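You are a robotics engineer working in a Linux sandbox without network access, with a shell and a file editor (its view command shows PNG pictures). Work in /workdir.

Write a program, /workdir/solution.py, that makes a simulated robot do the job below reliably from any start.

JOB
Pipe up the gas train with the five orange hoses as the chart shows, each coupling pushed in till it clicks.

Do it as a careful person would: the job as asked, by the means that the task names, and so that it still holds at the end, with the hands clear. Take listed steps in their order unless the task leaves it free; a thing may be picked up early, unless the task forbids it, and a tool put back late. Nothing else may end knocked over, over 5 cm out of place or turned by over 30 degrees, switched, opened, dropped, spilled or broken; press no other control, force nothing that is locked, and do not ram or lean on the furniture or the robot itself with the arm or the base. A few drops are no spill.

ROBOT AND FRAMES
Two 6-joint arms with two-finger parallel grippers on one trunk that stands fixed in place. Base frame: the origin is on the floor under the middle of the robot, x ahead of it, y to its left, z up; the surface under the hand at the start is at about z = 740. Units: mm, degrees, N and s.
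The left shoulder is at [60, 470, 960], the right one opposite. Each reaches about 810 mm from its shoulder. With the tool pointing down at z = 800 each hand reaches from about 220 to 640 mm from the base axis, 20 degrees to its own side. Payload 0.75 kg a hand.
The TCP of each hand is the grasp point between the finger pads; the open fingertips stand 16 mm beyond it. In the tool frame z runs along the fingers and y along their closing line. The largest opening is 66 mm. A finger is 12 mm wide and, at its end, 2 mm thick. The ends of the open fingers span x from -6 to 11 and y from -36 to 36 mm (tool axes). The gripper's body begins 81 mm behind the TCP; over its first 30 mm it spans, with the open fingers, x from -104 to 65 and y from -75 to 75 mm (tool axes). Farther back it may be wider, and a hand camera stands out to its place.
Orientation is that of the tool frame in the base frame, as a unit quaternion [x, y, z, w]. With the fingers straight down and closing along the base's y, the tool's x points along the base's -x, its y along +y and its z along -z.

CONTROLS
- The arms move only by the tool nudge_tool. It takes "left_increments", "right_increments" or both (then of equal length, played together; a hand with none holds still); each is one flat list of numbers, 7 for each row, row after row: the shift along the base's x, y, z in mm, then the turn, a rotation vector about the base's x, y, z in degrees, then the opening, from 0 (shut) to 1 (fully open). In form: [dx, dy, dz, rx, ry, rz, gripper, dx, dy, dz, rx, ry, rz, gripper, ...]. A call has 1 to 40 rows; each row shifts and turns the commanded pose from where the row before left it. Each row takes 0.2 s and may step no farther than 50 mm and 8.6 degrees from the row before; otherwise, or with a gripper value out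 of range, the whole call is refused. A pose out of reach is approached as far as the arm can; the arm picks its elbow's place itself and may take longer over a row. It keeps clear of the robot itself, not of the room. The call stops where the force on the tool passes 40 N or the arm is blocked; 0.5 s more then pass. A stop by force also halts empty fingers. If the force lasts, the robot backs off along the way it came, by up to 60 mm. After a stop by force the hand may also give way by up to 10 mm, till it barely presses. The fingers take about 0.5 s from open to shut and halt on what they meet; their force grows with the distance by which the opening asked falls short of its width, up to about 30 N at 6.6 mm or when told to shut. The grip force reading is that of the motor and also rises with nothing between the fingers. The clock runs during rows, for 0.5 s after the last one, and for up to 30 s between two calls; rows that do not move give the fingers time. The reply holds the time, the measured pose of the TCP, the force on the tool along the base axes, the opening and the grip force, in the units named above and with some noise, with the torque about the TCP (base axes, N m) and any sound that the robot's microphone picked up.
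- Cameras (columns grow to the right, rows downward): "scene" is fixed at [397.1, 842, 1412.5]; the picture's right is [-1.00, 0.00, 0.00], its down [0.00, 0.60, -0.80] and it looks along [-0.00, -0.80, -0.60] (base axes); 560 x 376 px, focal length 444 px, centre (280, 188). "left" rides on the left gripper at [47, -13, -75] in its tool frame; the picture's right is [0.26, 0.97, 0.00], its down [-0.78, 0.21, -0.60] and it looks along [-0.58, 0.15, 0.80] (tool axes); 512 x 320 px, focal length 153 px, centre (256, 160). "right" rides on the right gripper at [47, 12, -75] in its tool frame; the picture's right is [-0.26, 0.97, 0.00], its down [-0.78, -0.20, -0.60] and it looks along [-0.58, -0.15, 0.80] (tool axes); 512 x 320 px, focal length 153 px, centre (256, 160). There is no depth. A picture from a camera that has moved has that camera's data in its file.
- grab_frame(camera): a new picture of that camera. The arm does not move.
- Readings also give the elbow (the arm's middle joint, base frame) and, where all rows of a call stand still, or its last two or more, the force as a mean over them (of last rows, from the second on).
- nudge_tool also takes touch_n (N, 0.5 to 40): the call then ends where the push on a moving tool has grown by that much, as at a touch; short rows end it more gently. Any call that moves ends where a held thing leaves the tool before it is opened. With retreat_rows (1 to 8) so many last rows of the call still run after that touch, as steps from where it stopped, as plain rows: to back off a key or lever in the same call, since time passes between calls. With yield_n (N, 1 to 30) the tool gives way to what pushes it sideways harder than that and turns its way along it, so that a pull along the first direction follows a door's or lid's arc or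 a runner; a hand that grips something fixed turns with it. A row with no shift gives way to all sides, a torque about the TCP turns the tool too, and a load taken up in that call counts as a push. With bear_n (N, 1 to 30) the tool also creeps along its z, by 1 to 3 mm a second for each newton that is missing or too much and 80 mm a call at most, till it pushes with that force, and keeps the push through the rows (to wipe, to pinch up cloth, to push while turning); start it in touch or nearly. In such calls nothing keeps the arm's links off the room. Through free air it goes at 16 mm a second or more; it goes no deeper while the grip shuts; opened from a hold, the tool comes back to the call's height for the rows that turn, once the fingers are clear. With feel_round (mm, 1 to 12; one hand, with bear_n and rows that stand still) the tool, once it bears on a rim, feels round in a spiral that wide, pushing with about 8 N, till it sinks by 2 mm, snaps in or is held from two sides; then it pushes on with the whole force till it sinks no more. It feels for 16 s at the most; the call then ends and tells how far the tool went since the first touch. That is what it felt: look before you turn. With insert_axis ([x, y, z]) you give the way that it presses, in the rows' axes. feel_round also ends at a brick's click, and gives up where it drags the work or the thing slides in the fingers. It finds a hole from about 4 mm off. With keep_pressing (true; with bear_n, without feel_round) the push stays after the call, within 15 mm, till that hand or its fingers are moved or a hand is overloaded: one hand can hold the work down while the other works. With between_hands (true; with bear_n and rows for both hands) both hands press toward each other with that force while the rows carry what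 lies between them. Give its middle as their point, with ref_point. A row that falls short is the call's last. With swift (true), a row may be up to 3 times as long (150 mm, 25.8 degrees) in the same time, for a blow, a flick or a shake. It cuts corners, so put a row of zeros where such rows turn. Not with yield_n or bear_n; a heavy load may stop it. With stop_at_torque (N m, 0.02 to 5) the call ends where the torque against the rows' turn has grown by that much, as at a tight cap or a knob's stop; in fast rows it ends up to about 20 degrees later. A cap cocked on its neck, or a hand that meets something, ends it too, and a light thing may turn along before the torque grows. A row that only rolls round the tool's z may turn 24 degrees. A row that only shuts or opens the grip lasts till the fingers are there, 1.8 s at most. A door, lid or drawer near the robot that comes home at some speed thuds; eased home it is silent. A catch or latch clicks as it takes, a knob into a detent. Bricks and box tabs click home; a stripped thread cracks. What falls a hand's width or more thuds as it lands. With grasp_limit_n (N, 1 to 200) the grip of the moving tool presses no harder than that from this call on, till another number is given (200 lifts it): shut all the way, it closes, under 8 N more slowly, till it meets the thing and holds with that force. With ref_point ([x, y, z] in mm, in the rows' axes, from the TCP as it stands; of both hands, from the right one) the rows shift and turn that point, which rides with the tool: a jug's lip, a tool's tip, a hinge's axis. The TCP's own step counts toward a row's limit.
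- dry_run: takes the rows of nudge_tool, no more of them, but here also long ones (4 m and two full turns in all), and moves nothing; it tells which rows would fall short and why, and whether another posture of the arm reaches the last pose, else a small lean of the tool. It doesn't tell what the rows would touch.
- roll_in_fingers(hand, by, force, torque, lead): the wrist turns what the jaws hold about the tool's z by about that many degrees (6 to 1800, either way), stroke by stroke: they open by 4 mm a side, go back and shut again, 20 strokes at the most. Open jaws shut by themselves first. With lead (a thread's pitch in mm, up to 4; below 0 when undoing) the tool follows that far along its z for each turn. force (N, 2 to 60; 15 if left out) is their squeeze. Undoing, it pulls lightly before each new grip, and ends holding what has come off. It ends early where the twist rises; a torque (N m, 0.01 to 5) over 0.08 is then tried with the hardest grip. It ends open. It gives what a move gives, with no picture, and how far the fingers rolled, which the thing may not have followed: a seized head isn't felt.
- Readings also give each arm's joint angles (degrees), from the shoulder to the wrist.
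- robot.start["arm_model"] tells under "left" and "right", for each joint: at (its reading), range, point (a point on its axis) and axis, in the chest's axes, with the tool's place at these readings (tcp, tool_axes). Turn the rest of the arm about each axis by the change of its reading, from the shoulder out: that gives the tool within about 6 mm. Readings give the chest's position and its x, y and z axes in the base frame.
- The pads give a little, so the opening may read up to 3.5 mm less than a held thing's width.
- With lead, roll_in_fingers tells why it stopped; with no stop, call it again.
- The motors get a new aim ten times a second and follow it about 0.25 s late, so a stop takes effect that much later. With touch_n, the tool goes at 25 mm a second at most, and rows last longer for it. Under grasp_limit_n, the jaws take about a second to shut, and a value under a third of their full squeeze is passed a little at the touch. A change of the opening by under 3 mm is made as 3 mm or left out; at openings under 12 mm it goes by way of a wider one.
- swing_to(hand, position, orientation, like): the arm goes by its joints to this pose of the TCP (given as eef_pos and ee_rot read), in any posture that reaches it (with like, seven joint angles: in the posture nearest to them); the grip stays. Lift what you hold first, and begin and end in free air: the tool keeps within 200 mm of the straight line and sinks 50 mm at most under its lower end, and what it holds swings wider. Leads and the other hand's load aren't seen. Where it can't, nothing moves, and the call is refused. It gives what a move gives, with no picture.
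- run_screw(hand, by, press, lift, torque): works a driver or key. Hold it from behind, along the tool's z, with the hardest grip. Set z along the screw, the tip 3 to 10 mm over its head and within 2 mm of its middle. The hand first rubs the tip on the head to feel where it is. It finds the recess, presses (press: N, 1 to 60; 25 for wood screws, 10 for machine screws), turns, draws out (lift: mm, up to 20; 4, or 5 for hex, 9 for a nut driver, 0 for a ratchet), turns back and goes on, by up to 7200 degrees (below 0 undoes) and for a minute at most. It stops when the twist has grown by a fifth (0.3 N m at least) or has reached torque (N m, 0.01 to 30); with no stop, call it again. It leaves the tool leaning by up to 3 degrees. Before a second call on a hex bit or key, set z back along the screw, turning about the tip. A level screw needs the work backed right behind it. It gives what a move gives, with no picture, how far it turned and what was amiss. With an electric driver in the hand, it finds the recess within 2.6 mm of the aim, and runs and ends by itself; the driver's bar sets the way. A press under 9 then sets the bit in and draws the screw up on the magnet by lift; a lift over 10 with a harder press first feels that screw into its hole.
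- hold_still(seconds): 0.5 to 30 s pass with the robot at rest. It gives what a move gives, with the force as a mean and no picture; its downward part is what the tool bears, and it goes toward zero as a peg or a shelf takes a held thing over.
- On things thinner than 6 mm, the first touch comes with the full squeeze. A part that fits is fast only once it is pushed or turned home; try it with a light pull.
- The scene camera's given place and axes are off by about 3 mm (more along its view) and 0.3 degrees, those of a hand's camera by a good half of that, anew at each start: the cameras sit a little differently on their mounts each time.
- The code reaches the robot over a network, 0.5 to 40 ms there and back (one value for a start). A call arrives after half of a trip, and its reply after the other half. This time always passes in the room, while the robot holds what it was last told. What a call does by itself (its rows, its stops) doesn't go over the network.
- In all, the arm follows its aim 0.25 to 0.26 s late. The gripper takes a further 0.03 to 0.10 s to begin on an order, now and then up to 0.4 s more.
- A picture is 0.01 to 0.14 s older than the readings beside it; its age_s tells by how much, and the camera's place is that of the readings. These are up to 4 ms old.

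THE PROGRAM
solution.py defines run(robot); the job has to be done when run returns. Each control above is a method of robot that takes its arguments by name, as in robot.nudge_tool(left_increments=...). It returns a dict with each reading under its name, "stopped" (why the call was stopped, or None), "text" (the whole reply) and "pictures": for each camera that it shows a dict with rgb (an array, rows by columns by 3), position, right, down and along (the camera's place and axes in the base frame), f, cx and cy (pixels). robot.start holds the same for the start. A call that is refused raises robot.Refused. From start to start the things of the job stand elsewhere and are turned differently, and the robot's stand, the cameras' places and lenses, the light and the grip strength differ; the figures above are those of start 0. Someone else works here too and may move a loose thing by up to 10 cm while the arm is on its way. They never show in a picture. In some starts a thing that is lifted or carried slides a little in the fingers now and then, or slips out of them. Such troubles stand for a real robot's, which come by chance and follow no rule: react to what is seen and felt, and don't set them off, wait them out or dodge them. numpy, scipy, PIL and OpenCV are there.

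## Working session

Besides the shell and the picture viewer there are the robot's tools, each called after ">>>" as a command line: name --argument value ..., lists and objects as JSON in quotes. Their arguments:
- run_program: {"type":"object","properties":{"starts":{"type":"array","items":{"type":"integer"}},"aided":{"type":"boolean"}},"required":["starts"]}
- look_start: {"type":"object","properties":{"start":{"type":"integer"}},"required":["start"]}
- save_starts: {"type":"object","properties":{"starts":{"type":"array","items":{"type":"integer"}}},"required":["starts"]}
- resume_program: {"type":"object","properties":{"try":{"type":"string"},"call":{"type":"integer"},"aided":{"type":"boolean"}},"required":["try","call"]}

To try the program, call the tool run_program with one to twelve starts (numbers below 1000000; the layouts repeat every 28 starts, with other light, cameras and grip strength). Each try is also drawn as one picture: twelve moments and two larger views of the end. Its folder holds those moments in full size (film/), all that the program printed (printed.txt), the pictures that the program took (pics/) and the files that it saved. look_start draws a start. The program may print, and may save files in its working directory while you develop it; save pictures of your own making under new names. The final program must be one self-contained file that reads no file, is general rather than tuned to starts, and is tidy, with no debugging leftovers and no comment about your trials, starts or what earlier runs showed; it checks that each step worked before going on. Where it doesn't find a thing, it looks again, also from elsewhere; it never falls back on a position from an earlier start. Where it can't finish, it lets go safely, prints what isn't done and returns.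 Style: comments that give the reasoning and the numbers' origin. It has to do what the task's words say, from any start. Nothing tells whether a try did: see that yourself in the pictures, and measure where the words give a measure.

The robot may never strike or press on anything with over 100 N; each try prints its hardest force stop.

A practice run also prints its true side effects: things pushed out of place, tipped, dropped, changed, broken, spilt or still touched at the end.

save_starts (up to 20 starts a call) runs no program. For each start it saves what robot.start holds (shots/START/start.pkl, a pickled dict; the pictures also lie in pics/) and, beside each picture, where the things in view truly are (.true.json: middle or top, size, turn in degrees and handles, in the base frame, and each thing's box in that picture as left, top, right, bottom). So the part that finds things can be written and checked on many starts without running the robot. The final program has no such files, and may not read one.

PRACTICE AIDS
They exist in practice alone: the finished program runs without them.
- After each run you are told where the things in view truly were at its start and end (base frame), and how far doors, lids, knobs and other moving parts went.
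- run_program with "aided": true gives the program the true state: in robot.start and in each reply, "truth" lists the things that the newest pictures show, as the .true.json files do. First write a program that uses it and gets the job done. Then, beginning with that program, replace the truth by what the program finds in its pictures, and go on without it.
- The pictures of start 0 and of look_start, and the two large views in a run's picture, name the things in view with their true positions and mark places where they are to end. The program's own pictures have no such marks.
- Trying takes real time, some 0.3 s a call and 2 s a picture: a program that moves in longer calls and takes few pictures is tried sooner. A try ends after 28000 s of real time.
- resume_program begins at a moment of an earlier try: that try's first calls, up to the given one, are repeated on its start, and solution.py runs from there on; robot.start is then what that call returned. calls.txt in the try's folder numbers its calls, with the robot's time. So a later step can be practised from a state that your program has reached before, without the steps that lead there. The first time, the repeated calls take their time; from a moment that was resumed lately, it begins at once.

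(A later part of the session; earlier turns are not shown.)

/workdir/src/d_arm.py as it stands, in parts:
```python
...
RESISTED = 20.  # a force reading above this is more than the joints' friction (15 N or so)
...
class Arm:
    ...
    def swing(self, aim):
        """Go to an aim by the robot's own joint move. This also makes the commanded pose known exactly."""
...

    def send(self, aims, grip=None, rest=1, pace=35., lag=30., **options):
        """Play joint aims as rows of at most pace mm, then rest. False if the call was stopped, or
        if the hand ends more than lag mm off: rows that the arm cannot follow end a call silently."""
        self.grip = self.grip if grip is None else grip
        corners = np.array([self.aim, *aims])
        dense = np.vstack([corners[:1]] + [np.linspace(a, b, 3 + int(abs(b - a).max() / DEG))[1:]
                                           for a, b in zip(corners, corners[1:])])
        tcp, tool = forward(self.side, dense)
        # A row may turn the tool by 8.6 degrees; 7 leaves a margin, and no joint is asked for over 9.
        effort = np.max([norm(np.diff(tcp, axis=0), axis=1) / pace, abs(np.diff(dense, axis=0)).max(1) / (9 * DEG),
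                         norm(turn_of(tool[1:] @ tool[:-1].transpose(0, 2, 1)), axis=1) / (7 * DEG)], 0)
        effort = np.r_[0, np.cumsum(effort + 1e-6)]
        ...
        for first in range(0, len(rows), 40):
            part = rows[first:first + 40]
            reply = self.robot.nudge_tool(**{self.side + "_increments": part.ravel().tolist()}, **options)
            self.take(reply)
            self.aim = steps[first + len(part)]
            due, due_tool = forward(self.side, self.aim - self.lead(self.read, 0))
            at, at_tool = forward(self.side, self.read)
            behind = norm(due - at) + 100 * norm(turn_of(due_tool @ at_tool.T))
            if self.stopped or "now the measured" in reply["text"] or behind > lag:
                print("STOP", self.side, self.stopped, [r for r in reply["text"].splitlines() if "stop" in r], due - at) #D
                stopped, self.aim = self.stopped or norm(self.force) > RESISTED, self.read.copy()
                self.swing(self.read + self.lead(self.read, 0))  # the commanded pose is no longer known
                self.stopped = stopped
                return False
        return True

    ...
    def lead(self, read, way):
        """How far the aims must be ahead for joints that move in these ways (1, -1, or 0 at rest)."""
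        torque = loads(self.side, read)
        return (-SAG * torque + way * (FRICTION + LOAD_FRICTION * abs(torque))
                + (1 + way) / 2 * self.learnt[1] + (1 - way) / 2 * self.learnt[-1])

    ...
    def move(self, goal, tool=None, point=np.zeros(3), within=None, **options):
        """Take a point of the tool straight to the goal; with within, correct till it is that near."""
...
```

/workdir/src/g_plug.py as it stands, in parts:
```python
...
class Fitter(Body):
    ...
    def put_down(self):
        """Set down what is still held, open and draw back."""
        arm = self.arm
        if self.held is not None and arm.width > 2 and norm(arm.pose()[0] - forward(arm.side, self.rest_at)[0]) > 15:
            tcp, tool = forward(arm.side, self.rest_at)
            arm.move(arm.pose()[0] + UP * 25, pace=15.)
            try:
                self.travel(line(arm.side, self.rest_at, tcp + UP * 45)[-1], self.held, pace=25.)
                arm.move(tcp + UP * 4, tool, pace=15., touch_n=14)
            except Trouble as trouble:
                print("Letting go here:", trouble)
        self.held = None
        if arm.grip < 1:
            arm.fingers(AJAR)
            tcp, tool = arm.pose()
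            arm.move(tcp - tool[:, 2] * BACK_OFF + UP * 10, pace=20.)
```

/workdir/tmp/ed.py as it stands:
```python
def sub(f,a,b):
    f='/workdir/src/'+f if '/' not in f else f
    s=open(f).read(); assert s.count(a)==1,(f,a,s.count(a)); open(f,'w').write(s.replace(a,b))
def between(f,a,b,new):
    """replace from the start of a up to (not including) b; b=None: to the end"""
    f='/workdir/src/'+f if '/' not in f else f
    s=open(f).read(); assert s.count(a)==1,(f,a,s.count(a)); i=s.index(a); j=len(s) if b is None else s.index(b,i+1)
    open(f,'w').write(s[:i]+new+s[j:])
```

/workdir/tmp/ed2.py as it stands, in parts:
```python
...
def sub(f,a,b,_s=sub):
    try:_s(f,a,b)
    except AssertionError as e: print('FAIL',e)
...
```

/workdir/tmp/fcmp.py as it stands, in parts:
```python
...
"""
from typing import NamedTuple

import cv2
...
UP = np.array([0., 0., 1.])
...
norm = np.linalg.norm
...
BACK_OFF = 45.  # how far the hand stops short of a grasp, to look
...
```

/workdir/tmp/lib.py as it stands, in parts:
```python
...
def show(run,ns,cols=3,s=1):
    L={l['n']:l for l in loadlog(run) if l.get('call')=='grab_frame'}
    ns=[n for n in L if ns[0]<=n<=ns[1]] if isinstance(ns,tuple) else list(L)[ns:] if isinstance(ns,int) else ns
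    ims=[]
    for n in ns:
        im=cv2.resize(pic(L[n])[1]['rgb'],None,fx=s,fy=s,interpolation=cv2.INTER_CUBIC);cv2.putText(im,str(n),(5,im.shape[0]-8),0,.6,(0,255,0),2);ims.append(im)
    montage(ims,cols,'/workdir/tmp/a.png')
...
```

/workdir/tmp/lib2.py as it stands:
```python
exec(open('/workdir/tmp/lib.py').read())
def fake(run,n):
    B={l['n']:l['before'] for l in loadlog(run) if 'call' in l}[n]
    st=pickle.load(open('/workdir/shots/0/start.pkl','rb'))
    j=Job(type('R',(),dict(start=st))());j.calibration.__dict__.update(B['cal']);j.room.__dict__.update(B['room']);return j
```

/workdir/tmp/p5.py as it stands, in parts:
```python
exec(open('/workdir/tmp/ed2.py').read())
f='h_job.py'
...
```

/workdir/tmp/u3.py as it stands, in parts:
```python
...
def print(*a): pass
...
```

```bash
cd /workdir && cat dev/e10.py; cat mk.sh final.sh; sed -n 1,80p dev/tap.py; cat tmp/ed2.py; sed -n 385,402p runs/032_start18161/calls.txt | cut -c1-100
```

```text
def presses(arm, forces, point, **options):
    J = jacobian(arm.side, arm.q, arm.at(point))[:3]; aims = []
    for force in forces:
        torque = J.T @ force / 1000
        aims.append(arm.read + torque / STIFFNESS + arm.lead(arm.read, 0 * torque))
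    return arm.send(aims, lag=300, **options)

def run(robot):
    t = robot.start['time']
    run_, n, port = [c for c in [('015_start0', 281, 'WASHER OUT'), ('015_start1', 312, 'DRYER OUT')]
                     if abs([l for l in _pk.load(open('/workdir/runs/%s/log.pkl' % c[0], 'rb')) if l.get('n') == c[1]][0]['r']['time'] - t) < 5][0]
    job = resumed(robot, run_, n); arm = job.arm; top = job.room.port(port)
    def peek(tag):
        view = job.look(); T = min([t for t in robot.truth if t['name'] == 'hose coupling'], key=lambda t: norm(t['centre'] - top))
        return (tag, T['centre'], T['tilt'], T['foot_top_z'], arm.width)
    print(peek('start')); point = job.held.centre; p0 = arm.at(point); arm.heard = ''
    F = about(2, azimuth_of(arm.pose()[1][:, 2])); print('az', azimuth_of(arm.pose()[1][:, 2]) / DEG)
    for down, stir in ((4, 9), (4, 12), (4, 15), (4, 18), (4, 21), (4, 24), (8, 15), (8, 20), (8, 5), (12, 10), (12, 0), (15, 10), (15, 0)):
        presses(arm, [F @ [stir, 0, -down]], point, rest=2)
        print('   down', down, 'stir', stir, (arm.at(point) - p0) @ F, arm.force @ F, arm.heard, peek(''))
        if arm.heard or arm.stopped or norm(arm.force) > 34: break
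    presses(arm, [np.zeros(3)], point); job.let_go(); print(peek('end'))
#!/bin/bash
# usage: mk.sh [experiment]   -> dev build
cat src/*.py $1 dev/tap.py > solution.py; python -m py_compile solution.py && rm -rf __pycache__
#!/bin/bash
# the finished program: the sources without their development lines
cat src/*.py | grep -v '#D$' > ${1:-solution.py}; python -m py_compile ${1:-solution.py} && rm -rf __pycache__ tmp/__pycache__


import pickle as _pk, time as _tm, traceback as _tb, builtins as _bi, copy as _cp
np.set_printoptions(precision=1, suppress=True, linewidth=190, legacy='1.25')
LOG = []; _out = open('out.txt', 'w'); _tap = []; _job = []
def print(*a): _bi.print('[%d]' % (_tap[0].n if _tap else 0), *a, file=_out, flush=True)
def note(tag, **kw): LOG.append(dict(note=tag, **kw))
def _plain(o):
    if isinstance(o, Coupling): return ('Coupling', dict(o.__dict__))
    return o
def snapshot():
    if not _job: return None
    j = _job[0]; skip = ('robot', 'calibration', 'room', 'arms', 'arm')
    return _cp.deepcopy(dict(job={k: _plain(v) for k, v in j.__dict__.items() if k not in skip}, side=j.arm.side, cal=j.calibration.__dict__,
        room={k: v for k, v in j.room.__dict__.items() if k not in skip}, arms={s: {k: v for k, v in a.__dict__.items() if k not in skip} for s, a in j.arms.items()}))
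def restore(robot, S):
    start = robot.start; robot.start = _pk.load(open('/workdir/shots/0/start.pkl', 'rb'))
    j = Job(robot); robot.start = start
    for k, v in S['job'].items():
        if isinstance(v, tuple) and v[:1] == ('Coupling',): c = Coupling(UP, UP); c.__dict__.update(v[1]); v = c
        setattr(j, k, v)
    j.calibration.__dict__.update(S['cal']); j.room.__dict__.update(S['room'])
    for s, a in j.arms.items(): a.__dict__.update(S['arms'][s])
    j.arm = j.arms[S['side']]
    return j
def resumed(robot, run, n):
    L = _pk.load(open('/workdir/runs/%s/log.pkl' % run, 'rb')); robot.n = n
    return restore(robot, [l for l in L if l.get('n') == n + 1][0]['before'])
class Tap:
    def __init__(s, robot):
        s._r = robot; s.start = robot.start; s.Refused = robot.Refused; s.n = 0; s.truth = robot.start.get('truth'); _tap.append(s); s.time = 0
    def __getattr__(s, name):
        f = getattr(s._r, name)
        def call(**kw):
            t = _tm.time(); before = snapshot()
            try: r = f(**kw)
            except s.Refused as e: print('REFUSED', name, e); raise
            s.n += 1
            keep = {k: v for k, v in r.items() if k != 'pictures'}
            if r.get('pictures'):
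                keep['pictures'] = {c: {**{k: v for k, v in p.items() if k != 'rgb'}, 'png': cv2.imencode('.png', p['rgb'])[1]} for c, p in r['pictures'].items()}
                s.truth = r.get('truth')
            s.time = r.get('time', s.time)
            LOG.append(dict(call=name, kw=kw, r=keep, n=s.n, real=_tm.time() - t, before=before)); s.last = r
            return r
        return call
def _truth(self, tag, c):
    T = [t for t in (_tap[0].truth or []) if t['name'] == 'hose coupling']
    if T:
        t = min(T, key=lambda t: norm(t['centre'] - c.centre))
        print('      true', tag, t['centre'], 'seen-true', c.centre - t['centre'], 'tilt true', t['tilt'], 'seen %.0f' % (np.arccos(abs(c.axis[2])) / DEG))
Body.truth = _truth
_init = Job.__init__
def _hook(self, robot): _init(self, robot); _job[:] = [self]
Job.__init__ = _hook
_run = run
def run(robot):
    t = _tm.time(); tap = Tap(robot)
    try: _run(tap)
    except Exception: print(_tb.format_exc()); _bi.print(_tb.format_exc()[-300:])
    finally:
        _pk.dump(LOG, open('log.pkl', 'wb')); _bi.print('real %.0f s, %d calls' % (_tm.time() - t, tap.n))
exec(open('/workdir/tmp/ed.py').read())
def sub(f,a,b,_s=sub):
    try:_s(f,a,b)
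    except AssertionError as e: print('FAIL',e)
def between(f,a,b,new,_s=between):
    try:_s(f,a,b,new)
    except (AssertionError,ValueError) as e: print('FAIL',f,a,e)
385 510.3 s nudge_tool
386 512.2 s nudge_tool
387 513.4 s swing_to
388 516.1 s nudge_tool
389 516.2 s grab_frame
390 517.5 s nudge_tool
391 517.5 s grab_frame
392 519.9 s nudge_tool
393 522.3 s nudge_tool
394 522.3 s grab_frame
395 523.6 s nudge_tool
396 523.6 s grab_frame
397 529.6 s nudge_tool
398 534.8 s nudge_tool
399 534.8 s grab_frame
400 537.0 s nudge_tool
401 537.0 s grab_frame
402 537.9 s nudge_tool
```

```bash
cd /workdir && cat tmp/g.sh; tmp/g.sh 032 'DROP|Looking|Letting|Stopped|Trace|Error|REFUSED|MOVE None|SEATED.*False|INSPECT.*None|left in|STOP|astride|Not done' 170
```

```text
#!/bin/bash
# g.sh RUN : compact story of every start
for d in /workdir/runs/$1_start*; do echo "== $(basename $d)"; grep -E "${2:-MOVE|SEATED|Looking|Stopped|STOP|Trace|Error|REFUSED|Not done}" $d/out.txt | cut -c1-${3:-150}; done
== 032_start11098
== 032_start13116
== 032_start14125
== 032_start15134
== 032_start16143
[453] Looking again: no loose coupling is seen within reach
== 032_start17152
== 032_start18161
[411] Looking again: the nut is not between the fingers
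[439] Looking again: the nut is not between the fingers
[466] Looking again: the nut is not between the fingers
[493] Looking again: the nut is not between the fingers
[519] Looking again: the nut is not between the fingers
[546] Looking again: the nut is not between the fingers
[573] Looking again: the nut is not between the fingers
[600] Looking again: the nut is not between the fingers
[603] Not done: WASHER OUT
[603] Not done: DRYER IN
== 032_start19170
== 032_start20179
[244] Looking again: the fingers have only the nut's edge
== 032_start21188
== 032_start22197
== 032_start7062
```

```bash
cd /workdir && mkdir -p bak_032 && cp src/*.py bak_032/ && cat tmp/ed.py && cat > tmp/p1.py <<'E'
exec(open('/workdir/tmp/ed2.py').read())
sub('d_arm','''    def send(self, aims, grip=None, rest=1, pace=35., lag=30., **options):
        """Play joint aims as rows of at most pace mm, then rest. False if the call was stopped, or
        if the hand ends more than lag mm off: rows that the arm cannot follow end a call silently."""
''','''    def settle(self):
        """Rows are steps from the commanded pose, so once that is in doubt it has to be set anew."""
        stopped, self.aim = self.stopped, self.read.copy()
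        with suppress(self.robot.Refused):  # close to the stand; the readings will do till the next time
            self.swing(self.read + self.lead(self.read, 0))
        self.stopped = stopped

    def send(self, aims, grip=None, rest=1, pace=35., lag=30., **options):
        """Play joint aims as rows of at most pace mm, then rest. False if the call was stopped or fell
        short, or if the hand ends over lag mm off: rows that the arm cannot follow end a call silently."""
''')
sub('d_arm','''            if self.stopped or "now the measured" in reply["text"] or behind > lag:
''','''            if self.stopped or "now the measured" in reply["text"] or "short by" in reply["text"] or behind > lag:
''')
sub('d_arm','''if "stop" in r], due - at) #D''','''if "stop" in r or "short by" in r], due - at) #D''')
sub('d_arm','''                stopped, self.aim = self.stopped or norm(self.force) > RESISTED, self.read.copy()
                self.swing(self.read + self.lead(self.read, 0))  # the commanded pose is no longer known
                self.stopped = stopped
''','''                self.stopped = self.stopped or norm(self.force) > RESISTED
                self.settle()
''')
sub('a_kin','from typing import NamedTuple\n','from contextlib import suppress\nfrom typing import NamedTuple\n')
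sub('g_plug','''            arm.move(tcp - tool[:, 2] * BACK_OFF + UP * 10, pace=20.)
''','''            arm.move(tcp - tool[:, 2] * BACK_OFF + UP * 10, pace=20.)
            arm.settle()
''')
E
python tmp/p1.py; diff bak_032/d_arm.py src/d_arm.py; diff bak_032/g_plug.py src/g_plug.py; sed -n '/\[4[3-9][0-9]\]/p' runs/032_start16143/out.txt | grep -E 'found|Looking|MOVE|SEATED' | cut -c1-400
```

```text
def sub(f,a,b):
    f='/workdir/src/'+f if '/' not in f else f
    s=open(f).read(); assert s.count(a)==1,(f,a,s.count(a)); open(f,'w').write(s.replace(a,b))
def between(f,a,b,new):
    """replace from the start of a up to (not including) b; b=None: to the end"""
    f='/workdir/src/'+f if '/' not in f else f
    s=open(f).read(); assert s.count(a)==1,(f,a,s.count(a)); i=s.index(a); j=len(s) if b is None else s.index(b,i+1)
    open(f,'w').write(s[:i]+new+s[j:])
[442] SEATED NITROGEN OUT True -0.2 0
[453] found [(0.29, [([629.0, 88.0, 885.0], 0.31, 21.2)])]
[453] Looking again: no loose coupling is seen within reach
[462] found [(0.41, [([608.0, 2.0, 827.0], 0.35, 19.2)]), (0.65, [([511.0, 73.0, 773.0], 0.32, 7.8)])]
[462] MOVE WASHER OUT  left cost 14.2 [511.4  72.8 773.1] [-0.4 -0.2 -0.9] 138 [ -52.9   50.3   78.  -114.7  -41.6   66. ]Traceback (most recent call last):
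  File "/workdir/tmp/p1.py", line 2, in <module>
    sub('d_arm','''    def send(self, aims, grip=None, rest=1, pace=35., lag=30., **options):
    ~~~^^^^^^^^^^^^^^^^^^^^^^^^^^^^^^^^^^^^^^^^^^^^^^^^^^^^^^^^^^^^^^^^^^^^^^^^^^^^^^^^^^^^^^
            """Play joint aims as rows of at most pace mm, then rest. False if the call was stopped, or
            ^^^^^^^^^^^^^^^^^^^^^^^^^^^^^^^^^^^^^^^^^^^^^^^^^^^^^^^^^^^^^^^^^^^^^^^^^^^^^^^^^^^^^^^^^^^
    ...<10 lines>...
            short, or if the hand ends over lag mm off: rows that the arm cannot follow end a call silently."""
            ^^^^^^^^^^^^^^^^^^^^^^^^^^^^^^^^^^^^^^^^^^^^^^^^^^^^^^^^^^^^^^^^^^^^^^^^^^^^^^^^^^^^^^^^^^^^^^^^^^^
    ''')
    ^^^^
  File "<string>", line 3, in sub
  File "<string>", line 3, in sub
FileNotFoundError: [Errno 2] No such file or directory: '/workdir/src/d_arm'
```

```bash
cd /workdir && sed -i "s/sub('d_arm'/sub('d_arm.py'/; s/sub('a_kin'/sub('a_kin.py'/; s/sub('g_plug'/sub('g_plug.py'/" tmp/p1.py && python tmp/p1.py; diff bak_032/d_arm.py src/d_arm.py; diff bak_032/g_plug.py src/g_plug.py; grep -E 'found|Looking|MOVE|SEATED|true pick|closed|traced' runs/032_start16143/out.txt | tail -32 | cut -c1-300
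```

```text
72a73,79
>     def settle(self):
>         """Rows are steps from the commanded pose, so once that is in doubt it has to be set anew."""
>         stopped, self.aim = self.stopped, self.read.copy()
>         with suppress(self.robot.Refused):  # close to the stand; the readings will do till the next time
>             self.swing(self.read + self.lead(self.read, 0))
>         self.stopped = stopped
> 
74,75c81,82
<         """Play joint aims as rows of at most pace mm, then rest. False if the call was stopped, or
<         if the hand ends more than lag mm off: rows that the arm cannot follow end a call silently."""
---
>         """Play joint aims as rows of at most pace mm, then rest. False if the call was stopped or fell
>         short, or if the hand ends over lag mm off: rows that the arm cannot follow end a call silently."""
98,102c105,108
<             if self.stopped or "now the measured" in reply["text"] or behind > lag:
<                 print("STOP", self.side, self.stopped, [r for r in reply["text"].splitlines() if "stop" in r], due - at) #D
<                 stopped, self.aim = self.stopped or norm(self.force) > RESISTED, self.read.copy()
<                 self.swing(self.read + self.lead(self.read, 0))  # the commanded pose is no longer known
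<                 self.stopped = stopped
---
>             if self.stopped or "now the measured" in reply["text"] or "short by" in reply["text"] or behind > lag:
>                 print("STOP", self.side, self.stopped, [r for r in reply["text"].splitlines() if "stop" in r or "short by" in r], due - at) #D
>                 self.stopped = self.stopped or norm(self.force) > RESISTED
>                 self.settle()
311a312
>             arm.settle()
[324] SEATED TRAP OUT True -0.3 0
[335] found [(0.97, [([452.0, -115.0, 749.0], 0.82, 3.6), ([467.0, 247.0, 748.0], 0.72, 6.8)]), (0.98, [([503.0, 361.0, 751.0], 0.69, 0.5), ([446.0, 6.0, 749.0], 0.62, 4.0)]), (0.53, [([611.0, 84.0, 831.0], 0.31, 17.6)])]
[335] MOVE TRAP IN  left cost 7.6 [446.4   6.2 748.5] [-0.2 -1.  -0.1] 138 [ -42.4   55.1   63.3  -28.6   50.2 -107.1]
[338]       true pick [443.0, 4.0, 747.0] seen-true [4.3 1.9 0. ] tilt true 90 seen 90
[340]       true pick [443.0, 4.0, 747.0] seen-true [4.4 1.7 0. ] tilt true 90 seen 90
[342]       true pick [442.0, 4.0, 747.0] seen-true [5.  2.2 0. ] tilt true 90 seen 90
[344]    closed 14.8 [ 4.6  0.5 12.7] slant 60.0
[382] SEATED TRAP IN True -0.0 0
[389] traced q 0.95 4 [494.6 381.2 758.7] [-0.2  0.6 -0.7] dist 248 az 105
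[395] MOVE NITROGEN OUT  left cost 0.6 [494.6 380.4 758. ] [-0.3  0.6 -0.7] None [-29.7  36.  120.  -81.1 -42.   84.4]
[397]       true pick [490.0, 379.0, 759.0] seen-true [ 3.9  1.7 -0.6] tilt true 44 seen 44
[399]       true pick [490.0, 379.0, 759.0] seen-true [ 4.3  1.1 -0.7] tilt true 44 seen 44
[401]       true pick [490.0, 379.0, 759.0] seen-true [ 4.3  1.5 -1. ] tilt true 44 seen 44
[402]    closed 12.6 [8.5 1.2 7.5] slant 59.6
[442] SEATED NITROGEN OUT True -0.2 0
[453] found [(0.29, [([629.0, 88.0, 885.0], 0.31, 21.2)])]
[453] Looking again: no loose coupling is seen within reach
[462] found [(0.41, [([608.0, 2.0, 827.0], 0.35, 19.2)]), (0.65, [([511.0, 73.0, 773.0], 0.32, 7.8)])]
[462] MOVE WASHER OUT  left cost 14.2 [511.4  72.8 773.1] [-0.4 -0.2 -0.9] 138 [ -52.9   50.3   78.  -114.7  -41.6   66. ]
[466]       true pick [508.0, 69.0, 774.0] seen-true [ 4.8  2.6 -0.6] tilt true 25 seen 28
[468]       true pick [508.0, 69.0, 774.0] seen-true [ 4.9  2.3 -0.5] tilt true 25 seen 27
[473]       true pick [508.0, 69.0, 774.0] seen-true [ 4.7  2.5 -0.4] tilt true 25 seen 26
[478]       true pick [508.0, 69.0, 774.0] seen-true [ 4.6  2.7 -0.5] tilt true 25 seen 25
[479]    closed 12.9 [ 5.5 -0.3  7.7] slant 71.0
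[503] SEATED WASHER OUT True -0.1 0
[512] traced q 0.98 4 [455.6 391.9 762.9] [-0.3  0.3 -0.9] dist 207 az 120
[518] MOVE DRYER IN  left cost 0.9 [456.2 391.  762. ] [-0.3  0.2 -0.9] None [ -35.8   38.3  118.7   81.7   56.9 -126.8]
[522]       true pick [451.0, 389.0, 763.0] seen-true [ 4.9  2.1 -1. ] tilt true 22 seen 22
[524]       true pick [451.0, 389.0, 763.0] seen-true [ 4.6  1.8 -1. ] tilt true 22 seen 22
[526]       true pick [451.0, 389.0, 763.0] seen-true [ 4.6  2.  -0.9] tilt true 22 seen 22
[527]    closed 12.6 [ 8.3 -0.8  7.2] slant 60.1
[549] SEATED DRYER IN True -0.2 0
```

View /workdir/runs/032_start16143/film.png

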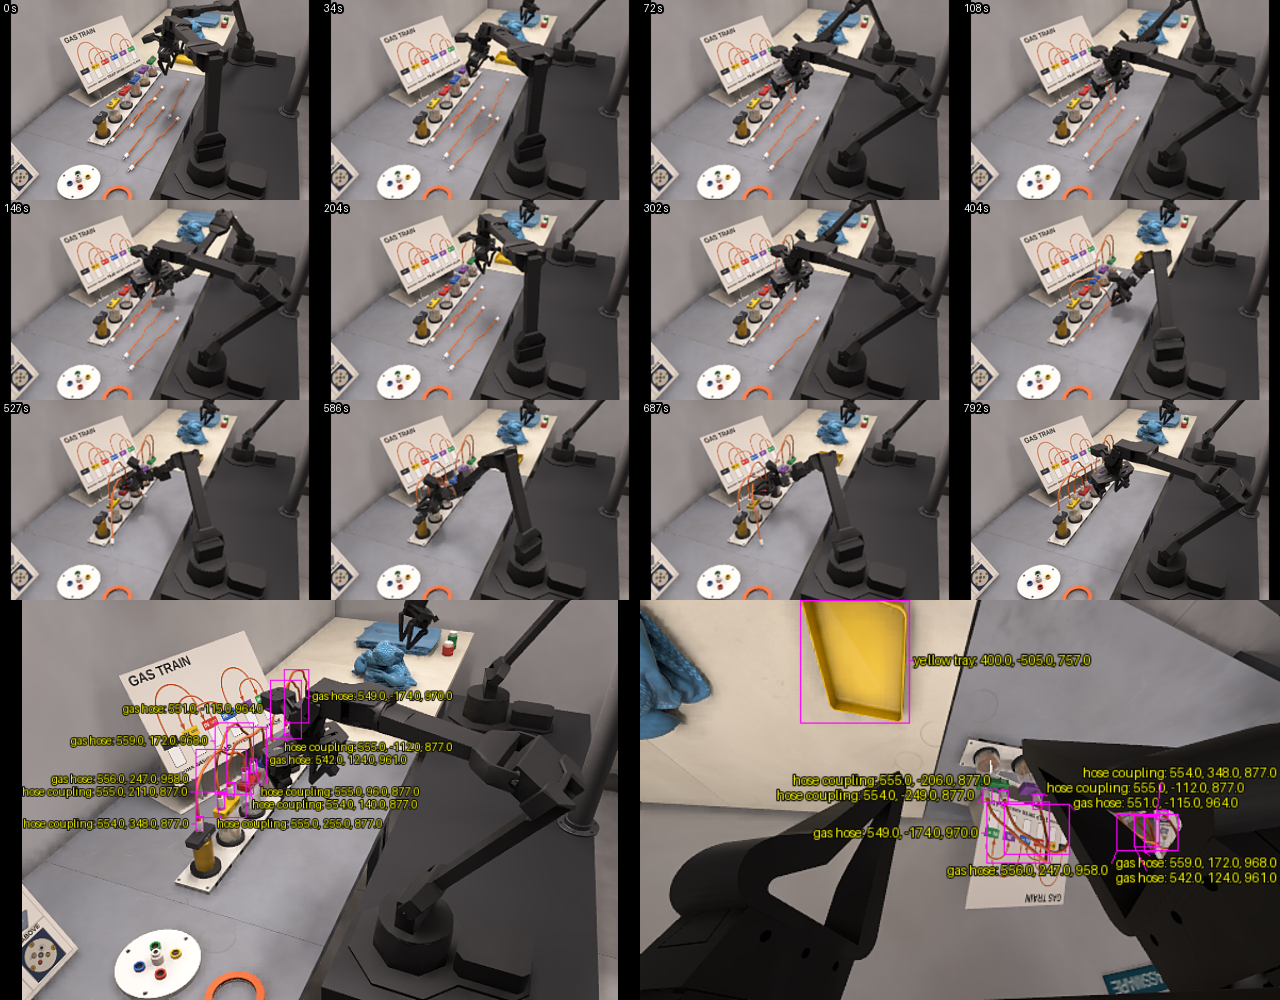

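```bash
cd /workdir && cat > tmp/v3.py <<'E'
exec(open('/workdir/tmp/lib2.py').read())
show('032_start16143',(325,356),3,1)
E
python tmp/v3.py; sed -n '/^def awkwardness/,/^$/p' src/c_find.py; grep -n -A32 '^def awkwardness' src/c_find.py | tail -22
```

```text
def awkwardness(coupling, hose, hoses, views, edge):
    """A cost for beginning with this coupling: for doubt, for things where the fingers would come
    down, and for hoses on top. These slide down the lifted one to its far end, swinging about their
    own end, and must not go over the table's edge (its x). A hose that is near it comes first."""
    across = unit(np.cross(coupling.axis, UP))
    fingers = coupling.centre - UP * 2 + [a * coupling.axis + b * across
                                          for a in (-12, -4, 4) for b in (-17, -12, 12, 17)]
    shown = np.array([view.sees(fingers) for view in views])
    orange = (shown * [sample(view.orange, view.project(fingers)) for view in views]).sum(0) / (shown.sum(0) + .5)
    cost = (4 * orange.max() + 4 * (not coupling.lying) + 8 * (coupling.centre[2] > TABLE + 50)
            + 6 * max(.7 - coupling.score, 0) + 15 * max(.75 - hose.quality, 0)
            - 3 * (hose.curve[:, 0].min() < edge + 20))
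    far = hose.curve[-1 if coupling is hose.ends[0] else 0]
    for other in (other for other in hoses if other is not hose and other.quality > .65):
        cost += 3 * any(norm(fingers - c.centre, axis=1).min() < 13 for c in other.ends)
        place, under = crossing(views, hose, other) or (far, 0)
        for pivot in other.curve[[0, -1]]:
            swung = pivot + unit(far - pivot) * SPAN
            cost += under * (2 + 10 * ramp(norm(pivot - place) - SPAN / 2, 150) * ramp(edge + 20 - swung[0], 100))
    return cost

389-    orange = (shown * [sample(view.orange, view.project(fingers)) for view in views]).sum(0) / (shown.sum(0) + .5)
390-    cost = (4 * orange.max() + 4 * (not coupling.lying) + 8 * (coupling.centre[2] > TABLE + 50)
391-            + 6 * max(.7 - coupling.score, 0) + 15 * max(.75 - hose.quality, 0)
392-            - 3 * (hose.curve[:, 0].min() < edge + 20))
393-    far = hose.curve[-1 if coupling is hose.ends[0] else 0]
394-    for other in (other for other in hoses if other is not hose and other.quality > .65):
395-        cost += 3 * any(norm(fingers - c.centre, axis=1).min() < 13 for c in other.ends)
396-        place, under = crossing(views, hose, other) or (far, 0)
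397-        for pivot in other.curve[[0, -1]]:
398-            swung = pivot + unit(far - pivot) * SPAN
399-            cost += under * (2 + 10 * ramp(norm(pivot - place) - SPAN / 2, 150) * ramp(edge + 20 - swung[0], 100))
400-    return cost
401-
402-
403-def confirmed(guess, views):
404-    """A coupling as near views bear it out, or None. In the hand's shadow its nut may be as grey as
405-    the table, so the edges count more than its whiteness."""
406-    if not views:
407-        return None
408-    c = guess.fit_any_roll(views, 3, 8, 6)
409-    print("   close", len(views), c.centre, c.axis, "%.2f %.2f" % (c.score, coupling_score(views, c.centre, c.axis))) #D
410-    return c if c.score + .5 * coupling_score(views, c.centre, c.axis) > .45 else None
```

View /workdir/tmp/a.png

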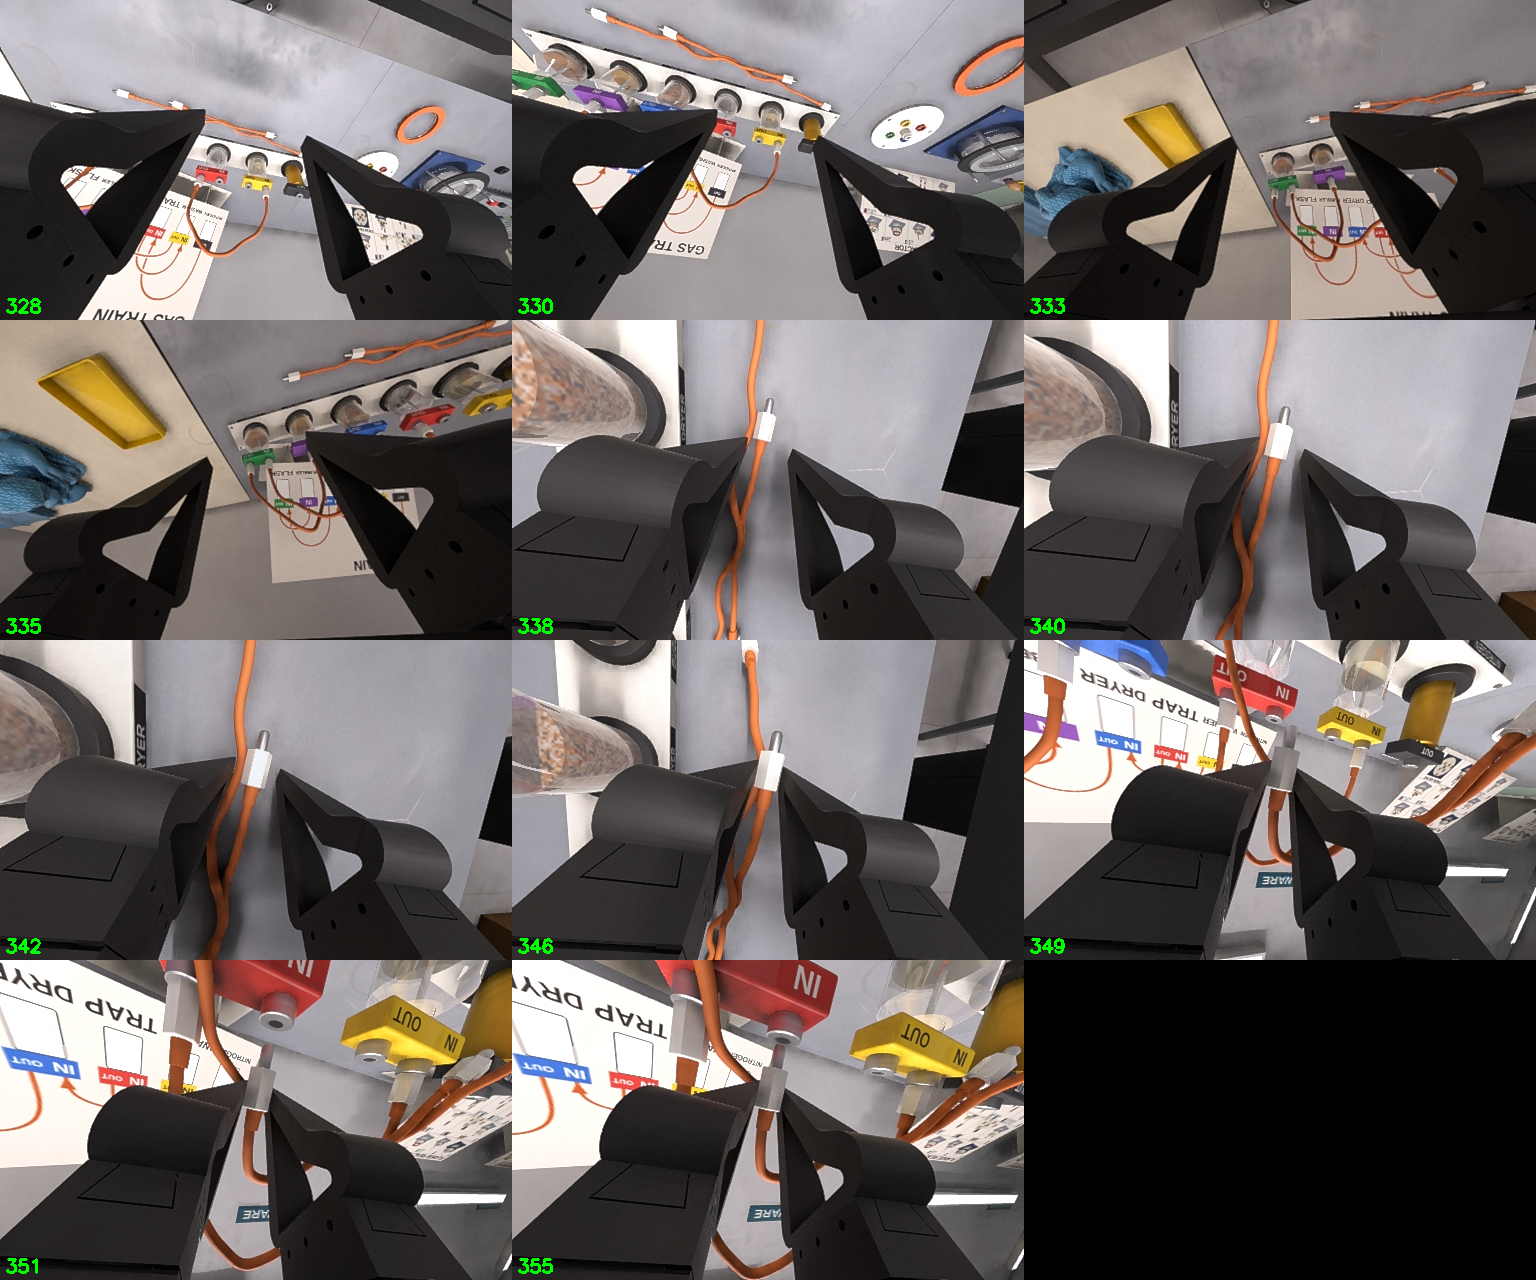

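```bash
cd /workdir && cat tmp/u3.py; cat > tmp/v4.py <<'E'
import glob,re,ast,os
import numpy as np
n=0
for f in sorted(glob.glob('/workdir/runs/02[6-9]_*/out.txt')+glob.glob('/workdir/runs/03[02]_*/out.txt')):
    L=open(f).read().splitlines()
    for i,l in enumerate(L):
        m=re.match(r'\[(\d+)\] found (.*)',l)
        if not m: continue
        F=ast.literal_eval(m[2]); mv=next((x for x in L[i+1:i+3] if 'MOVE' in x),None)
        if not mv: continue
        c=np.array([float(x) for x in re.search(r'cost \S+ \[([^\]]*)\]',mv)[1].split()])
        e=min((e for h in F for e in h[1]),key=lambda e:np.linalg.norm(c-e[0]));n+=1
        if e[2]>=2.5:
            nxt=[x[:60] for x in L[i+2:i+70] if 'closed' in x or 'Looking' in x][:2]
            print(f.split('/')[3],m[1],e,re.search(r'cost \S+',mv)[0],nxt[0][nxt[0].find('closed'):][:12] if nxt else '',[x for x in nxt if 'Look' in x])
print(n)
E
python tmp/v4.py
```

```text
exec(open('/workdir/tmp/lib2.py').read())
import re, builtins
_p=builtins.print
def print(*a): pass
for run in sys.argv[1:]:
    ns=[int(m.group(1)) for m in re.finditer(r'^\[(\d+)\] found',open(f'/workdir/runs/{run}/out.txt').read(),re.M)]
    V=packed_views(run)
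    st=pickle.load(open('/workdir/shots/0/start.pkl','rb'))
    for n in ns:
        ds=[d for d in V if d['n']<=n][-4:]
        B=ds[-1]['before']
        j=Job(type('R',(),dict(start=st))());j.calibration.__dict__.update(B['cal']);j.room.__dict__.update(B['room'])
        views=[unpack(d) for d in ds]
        hoses=find_hoses(views,j.on_bench)
        T=true_hoses([d['truth'] for d in ds])
        tl=[np.round(j.room.local(np.array(e['centre']))).tolist() for h in T for e in h['ends'] if j.room.local(np.array(e['centre']))[0]>0 and not 874<e['centre'][2]<890]
        out=[]
        for h in hoses:
            for c in h.ends:
                p=j.astride(h,c)
                if p is not None:
                    m=Planner(j.room).pull_off(c,p)
                    out.append('   q%.2f s%.2f near %s cross %s cost %.1f rest %s'%(h.quality,c.score,j.room.local(c.centre).round(),j.room.local(p).round(),m.cost,m.rest and (m.rest.side,j.room.local(forward(m.rest.side,m.rest.q)[0]).round())))
        if out or tl: _p(run,n,'true behind:',tl);_p('\n'.join(out),flush=True)
026_start35 318 ([349.0, 41.0, 751.0], 0.83, 2.5) cost 5.1 closed 14.6  []
026_start39 366 ([390.0, 287.0, 750.0], 0.88, 2.8) cost 6.8 closed 14.3  []
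026_start40 149 ([287.0, 61.0, 754.0], 0.72, 3.3) cost 6.0 closed 14.5  []
026_start43 323 ([445.0, 10.0, 755.0], 0.59, 4.1) cost 7.5 closed 12.6  []
027_start47 397 ([376.0, -405.0, 747.0], 0.88, 3.1) cost 6.3 closed 14.5  []
027_start82 267 ([423.0, -36.0, 758.0], 0.67, 6.8) cost 3.9 closed 14.0  []
027_start82 428 ([311.0, 59.0, 748.0], 0.9, 3.9) cost 6.8 closed 14.6  []
028_start58 320 ([351.0, 269.0, 748.0], 0.93, 3.3) cost 8.5 closed 14.6  []
028_start58 566 ([413.0, 171.0, 748.0], 0.92, 2.6) cost 8.0 closed 14.6  []
028_start66 54 ([255.0, -343.0, 747.0], 0.64, 6.1) cost 10.9 closed 14.4  []
028_start66 260 ([360.0, 181.0, 748.0], 0.91, 4.0) cost 7.7 closed 14.4  []
028_start77 471 ([442.0, -565.0, 749.0], 0.64, 4.5) cost 7.4 s ['[474] Looking again: the coupling is not where it was', '[488] Looking again: the coupling is not where it was']
028_start77 485 ([444.0, -570.0, 749.0], 0.43, 6.4) cost 9.8 s ['[488] Looking again: the coupling is not where it was']
028_start77 499 ([348.0, -484.0, 748.0], 0.35, 4.6) cost 11.3 closed 14.4  []
028_start77 605 ([442.0, -561.0, 749.0], 0.62, 5.2) cost 8.1 s ['[608] Looking again: the coupling is not where it was']
028_start77 619 ([496.0, -180.0, 751.0], 0.85, 5.4) cost 13.1 closed 12.8  []
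029_start63 382 ([419.0, -377.0, 747.0], 0.88, 4.4) cost 7.8 closed 14.7  []
029_start63 626 ([415.0, -117.0, 748.0], 0.87, 11.1) cost 18.0 closed 13.6  []
029_start64 33 ([324.0, -266.0, 748.0], 0.68, 6.2) cost 9.5 closed 10.2  ["[42] Looking again: the fingers have only the nut's edge"]
029_start64 53 ([452.0, -100.0, 748.0], 0.9, 3.6) cost 8.1 closed 14.7  ['[74] Looking again: the arm was stopped on its way']
029_start64 90 ([305.0, -239.0, 747.0], 0.86, 2.5) cost 5.8 closed 14.4  []
029_start65 535 ([405.0, -320.0, 747.0], 0.84, 4.0) cost 8.8 closed 14.5  []
029_start70 408 ([293.0, -318.0, 747.0], 0.66, 2.6) cost 5.6 closed 14.5  []
029_start74 457 ([397.0, -248.0, 749.0], 0.89, 3.2) cost 6.4 closed 14.6  []
029_start77 333 ([421.0, 32.0, 754.0], 0.71, 3.4) cost 5.8 closed 12.8  ['[361] Looking again: the nut is not between the fingers']
032_start11098 125 ([363.0, 181.0, 749.0], 0.91, 3.9) cost 7.2 closed 14.4  []
032_start11098 243 ([397.0, -156.0, 760.0], 0.69, 2.8) cost 7.0 closed 12.6  []
032_start13116 231 ([276.0, -137.0, 747.0], 0.86, 2.9) cost 5.9 closed 14.5  []
032_start16143 335 ([446.0, 6.0, 749.0], 0.62, 4.0) cost 7.6 closed 14.8  []
032_start16143 462 ([511.0, 73.0, 773.0], 0.32, 7.8) cost 14.2 closed 12.9  []
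032_start18161 504 ([219.0, 422.0, 747.0], 0.82, 4.0) cost 12.5 closed 0.0 [ ['[519] Looking again: the nut is not between the fingers']
032_start18161 530 ([218.0, 422.0, 747.0], 0.83, 6.0) cost 14.6 closed 0.0 [ ['[546] Looking again: the nut is not between the fingers']
032_start18161 557 ([219.0, 422.0, 747.0], 0.83, 8.0) cost 16.5 closed 0.0 [ ['[573] Looking again: the nut is not between the fingers']
032_start18161 584 ([219.0, 423.0, 747.0], 0.81, 10.0) cost 18.1 closed 0.0 [ ['[600] Looking again: the nut is not between the fingers']
032_start22197 115 ([419.0, 6.0, 748.0], 0.76, 3.4) cost 5.6 closed 14.5  []
373
```

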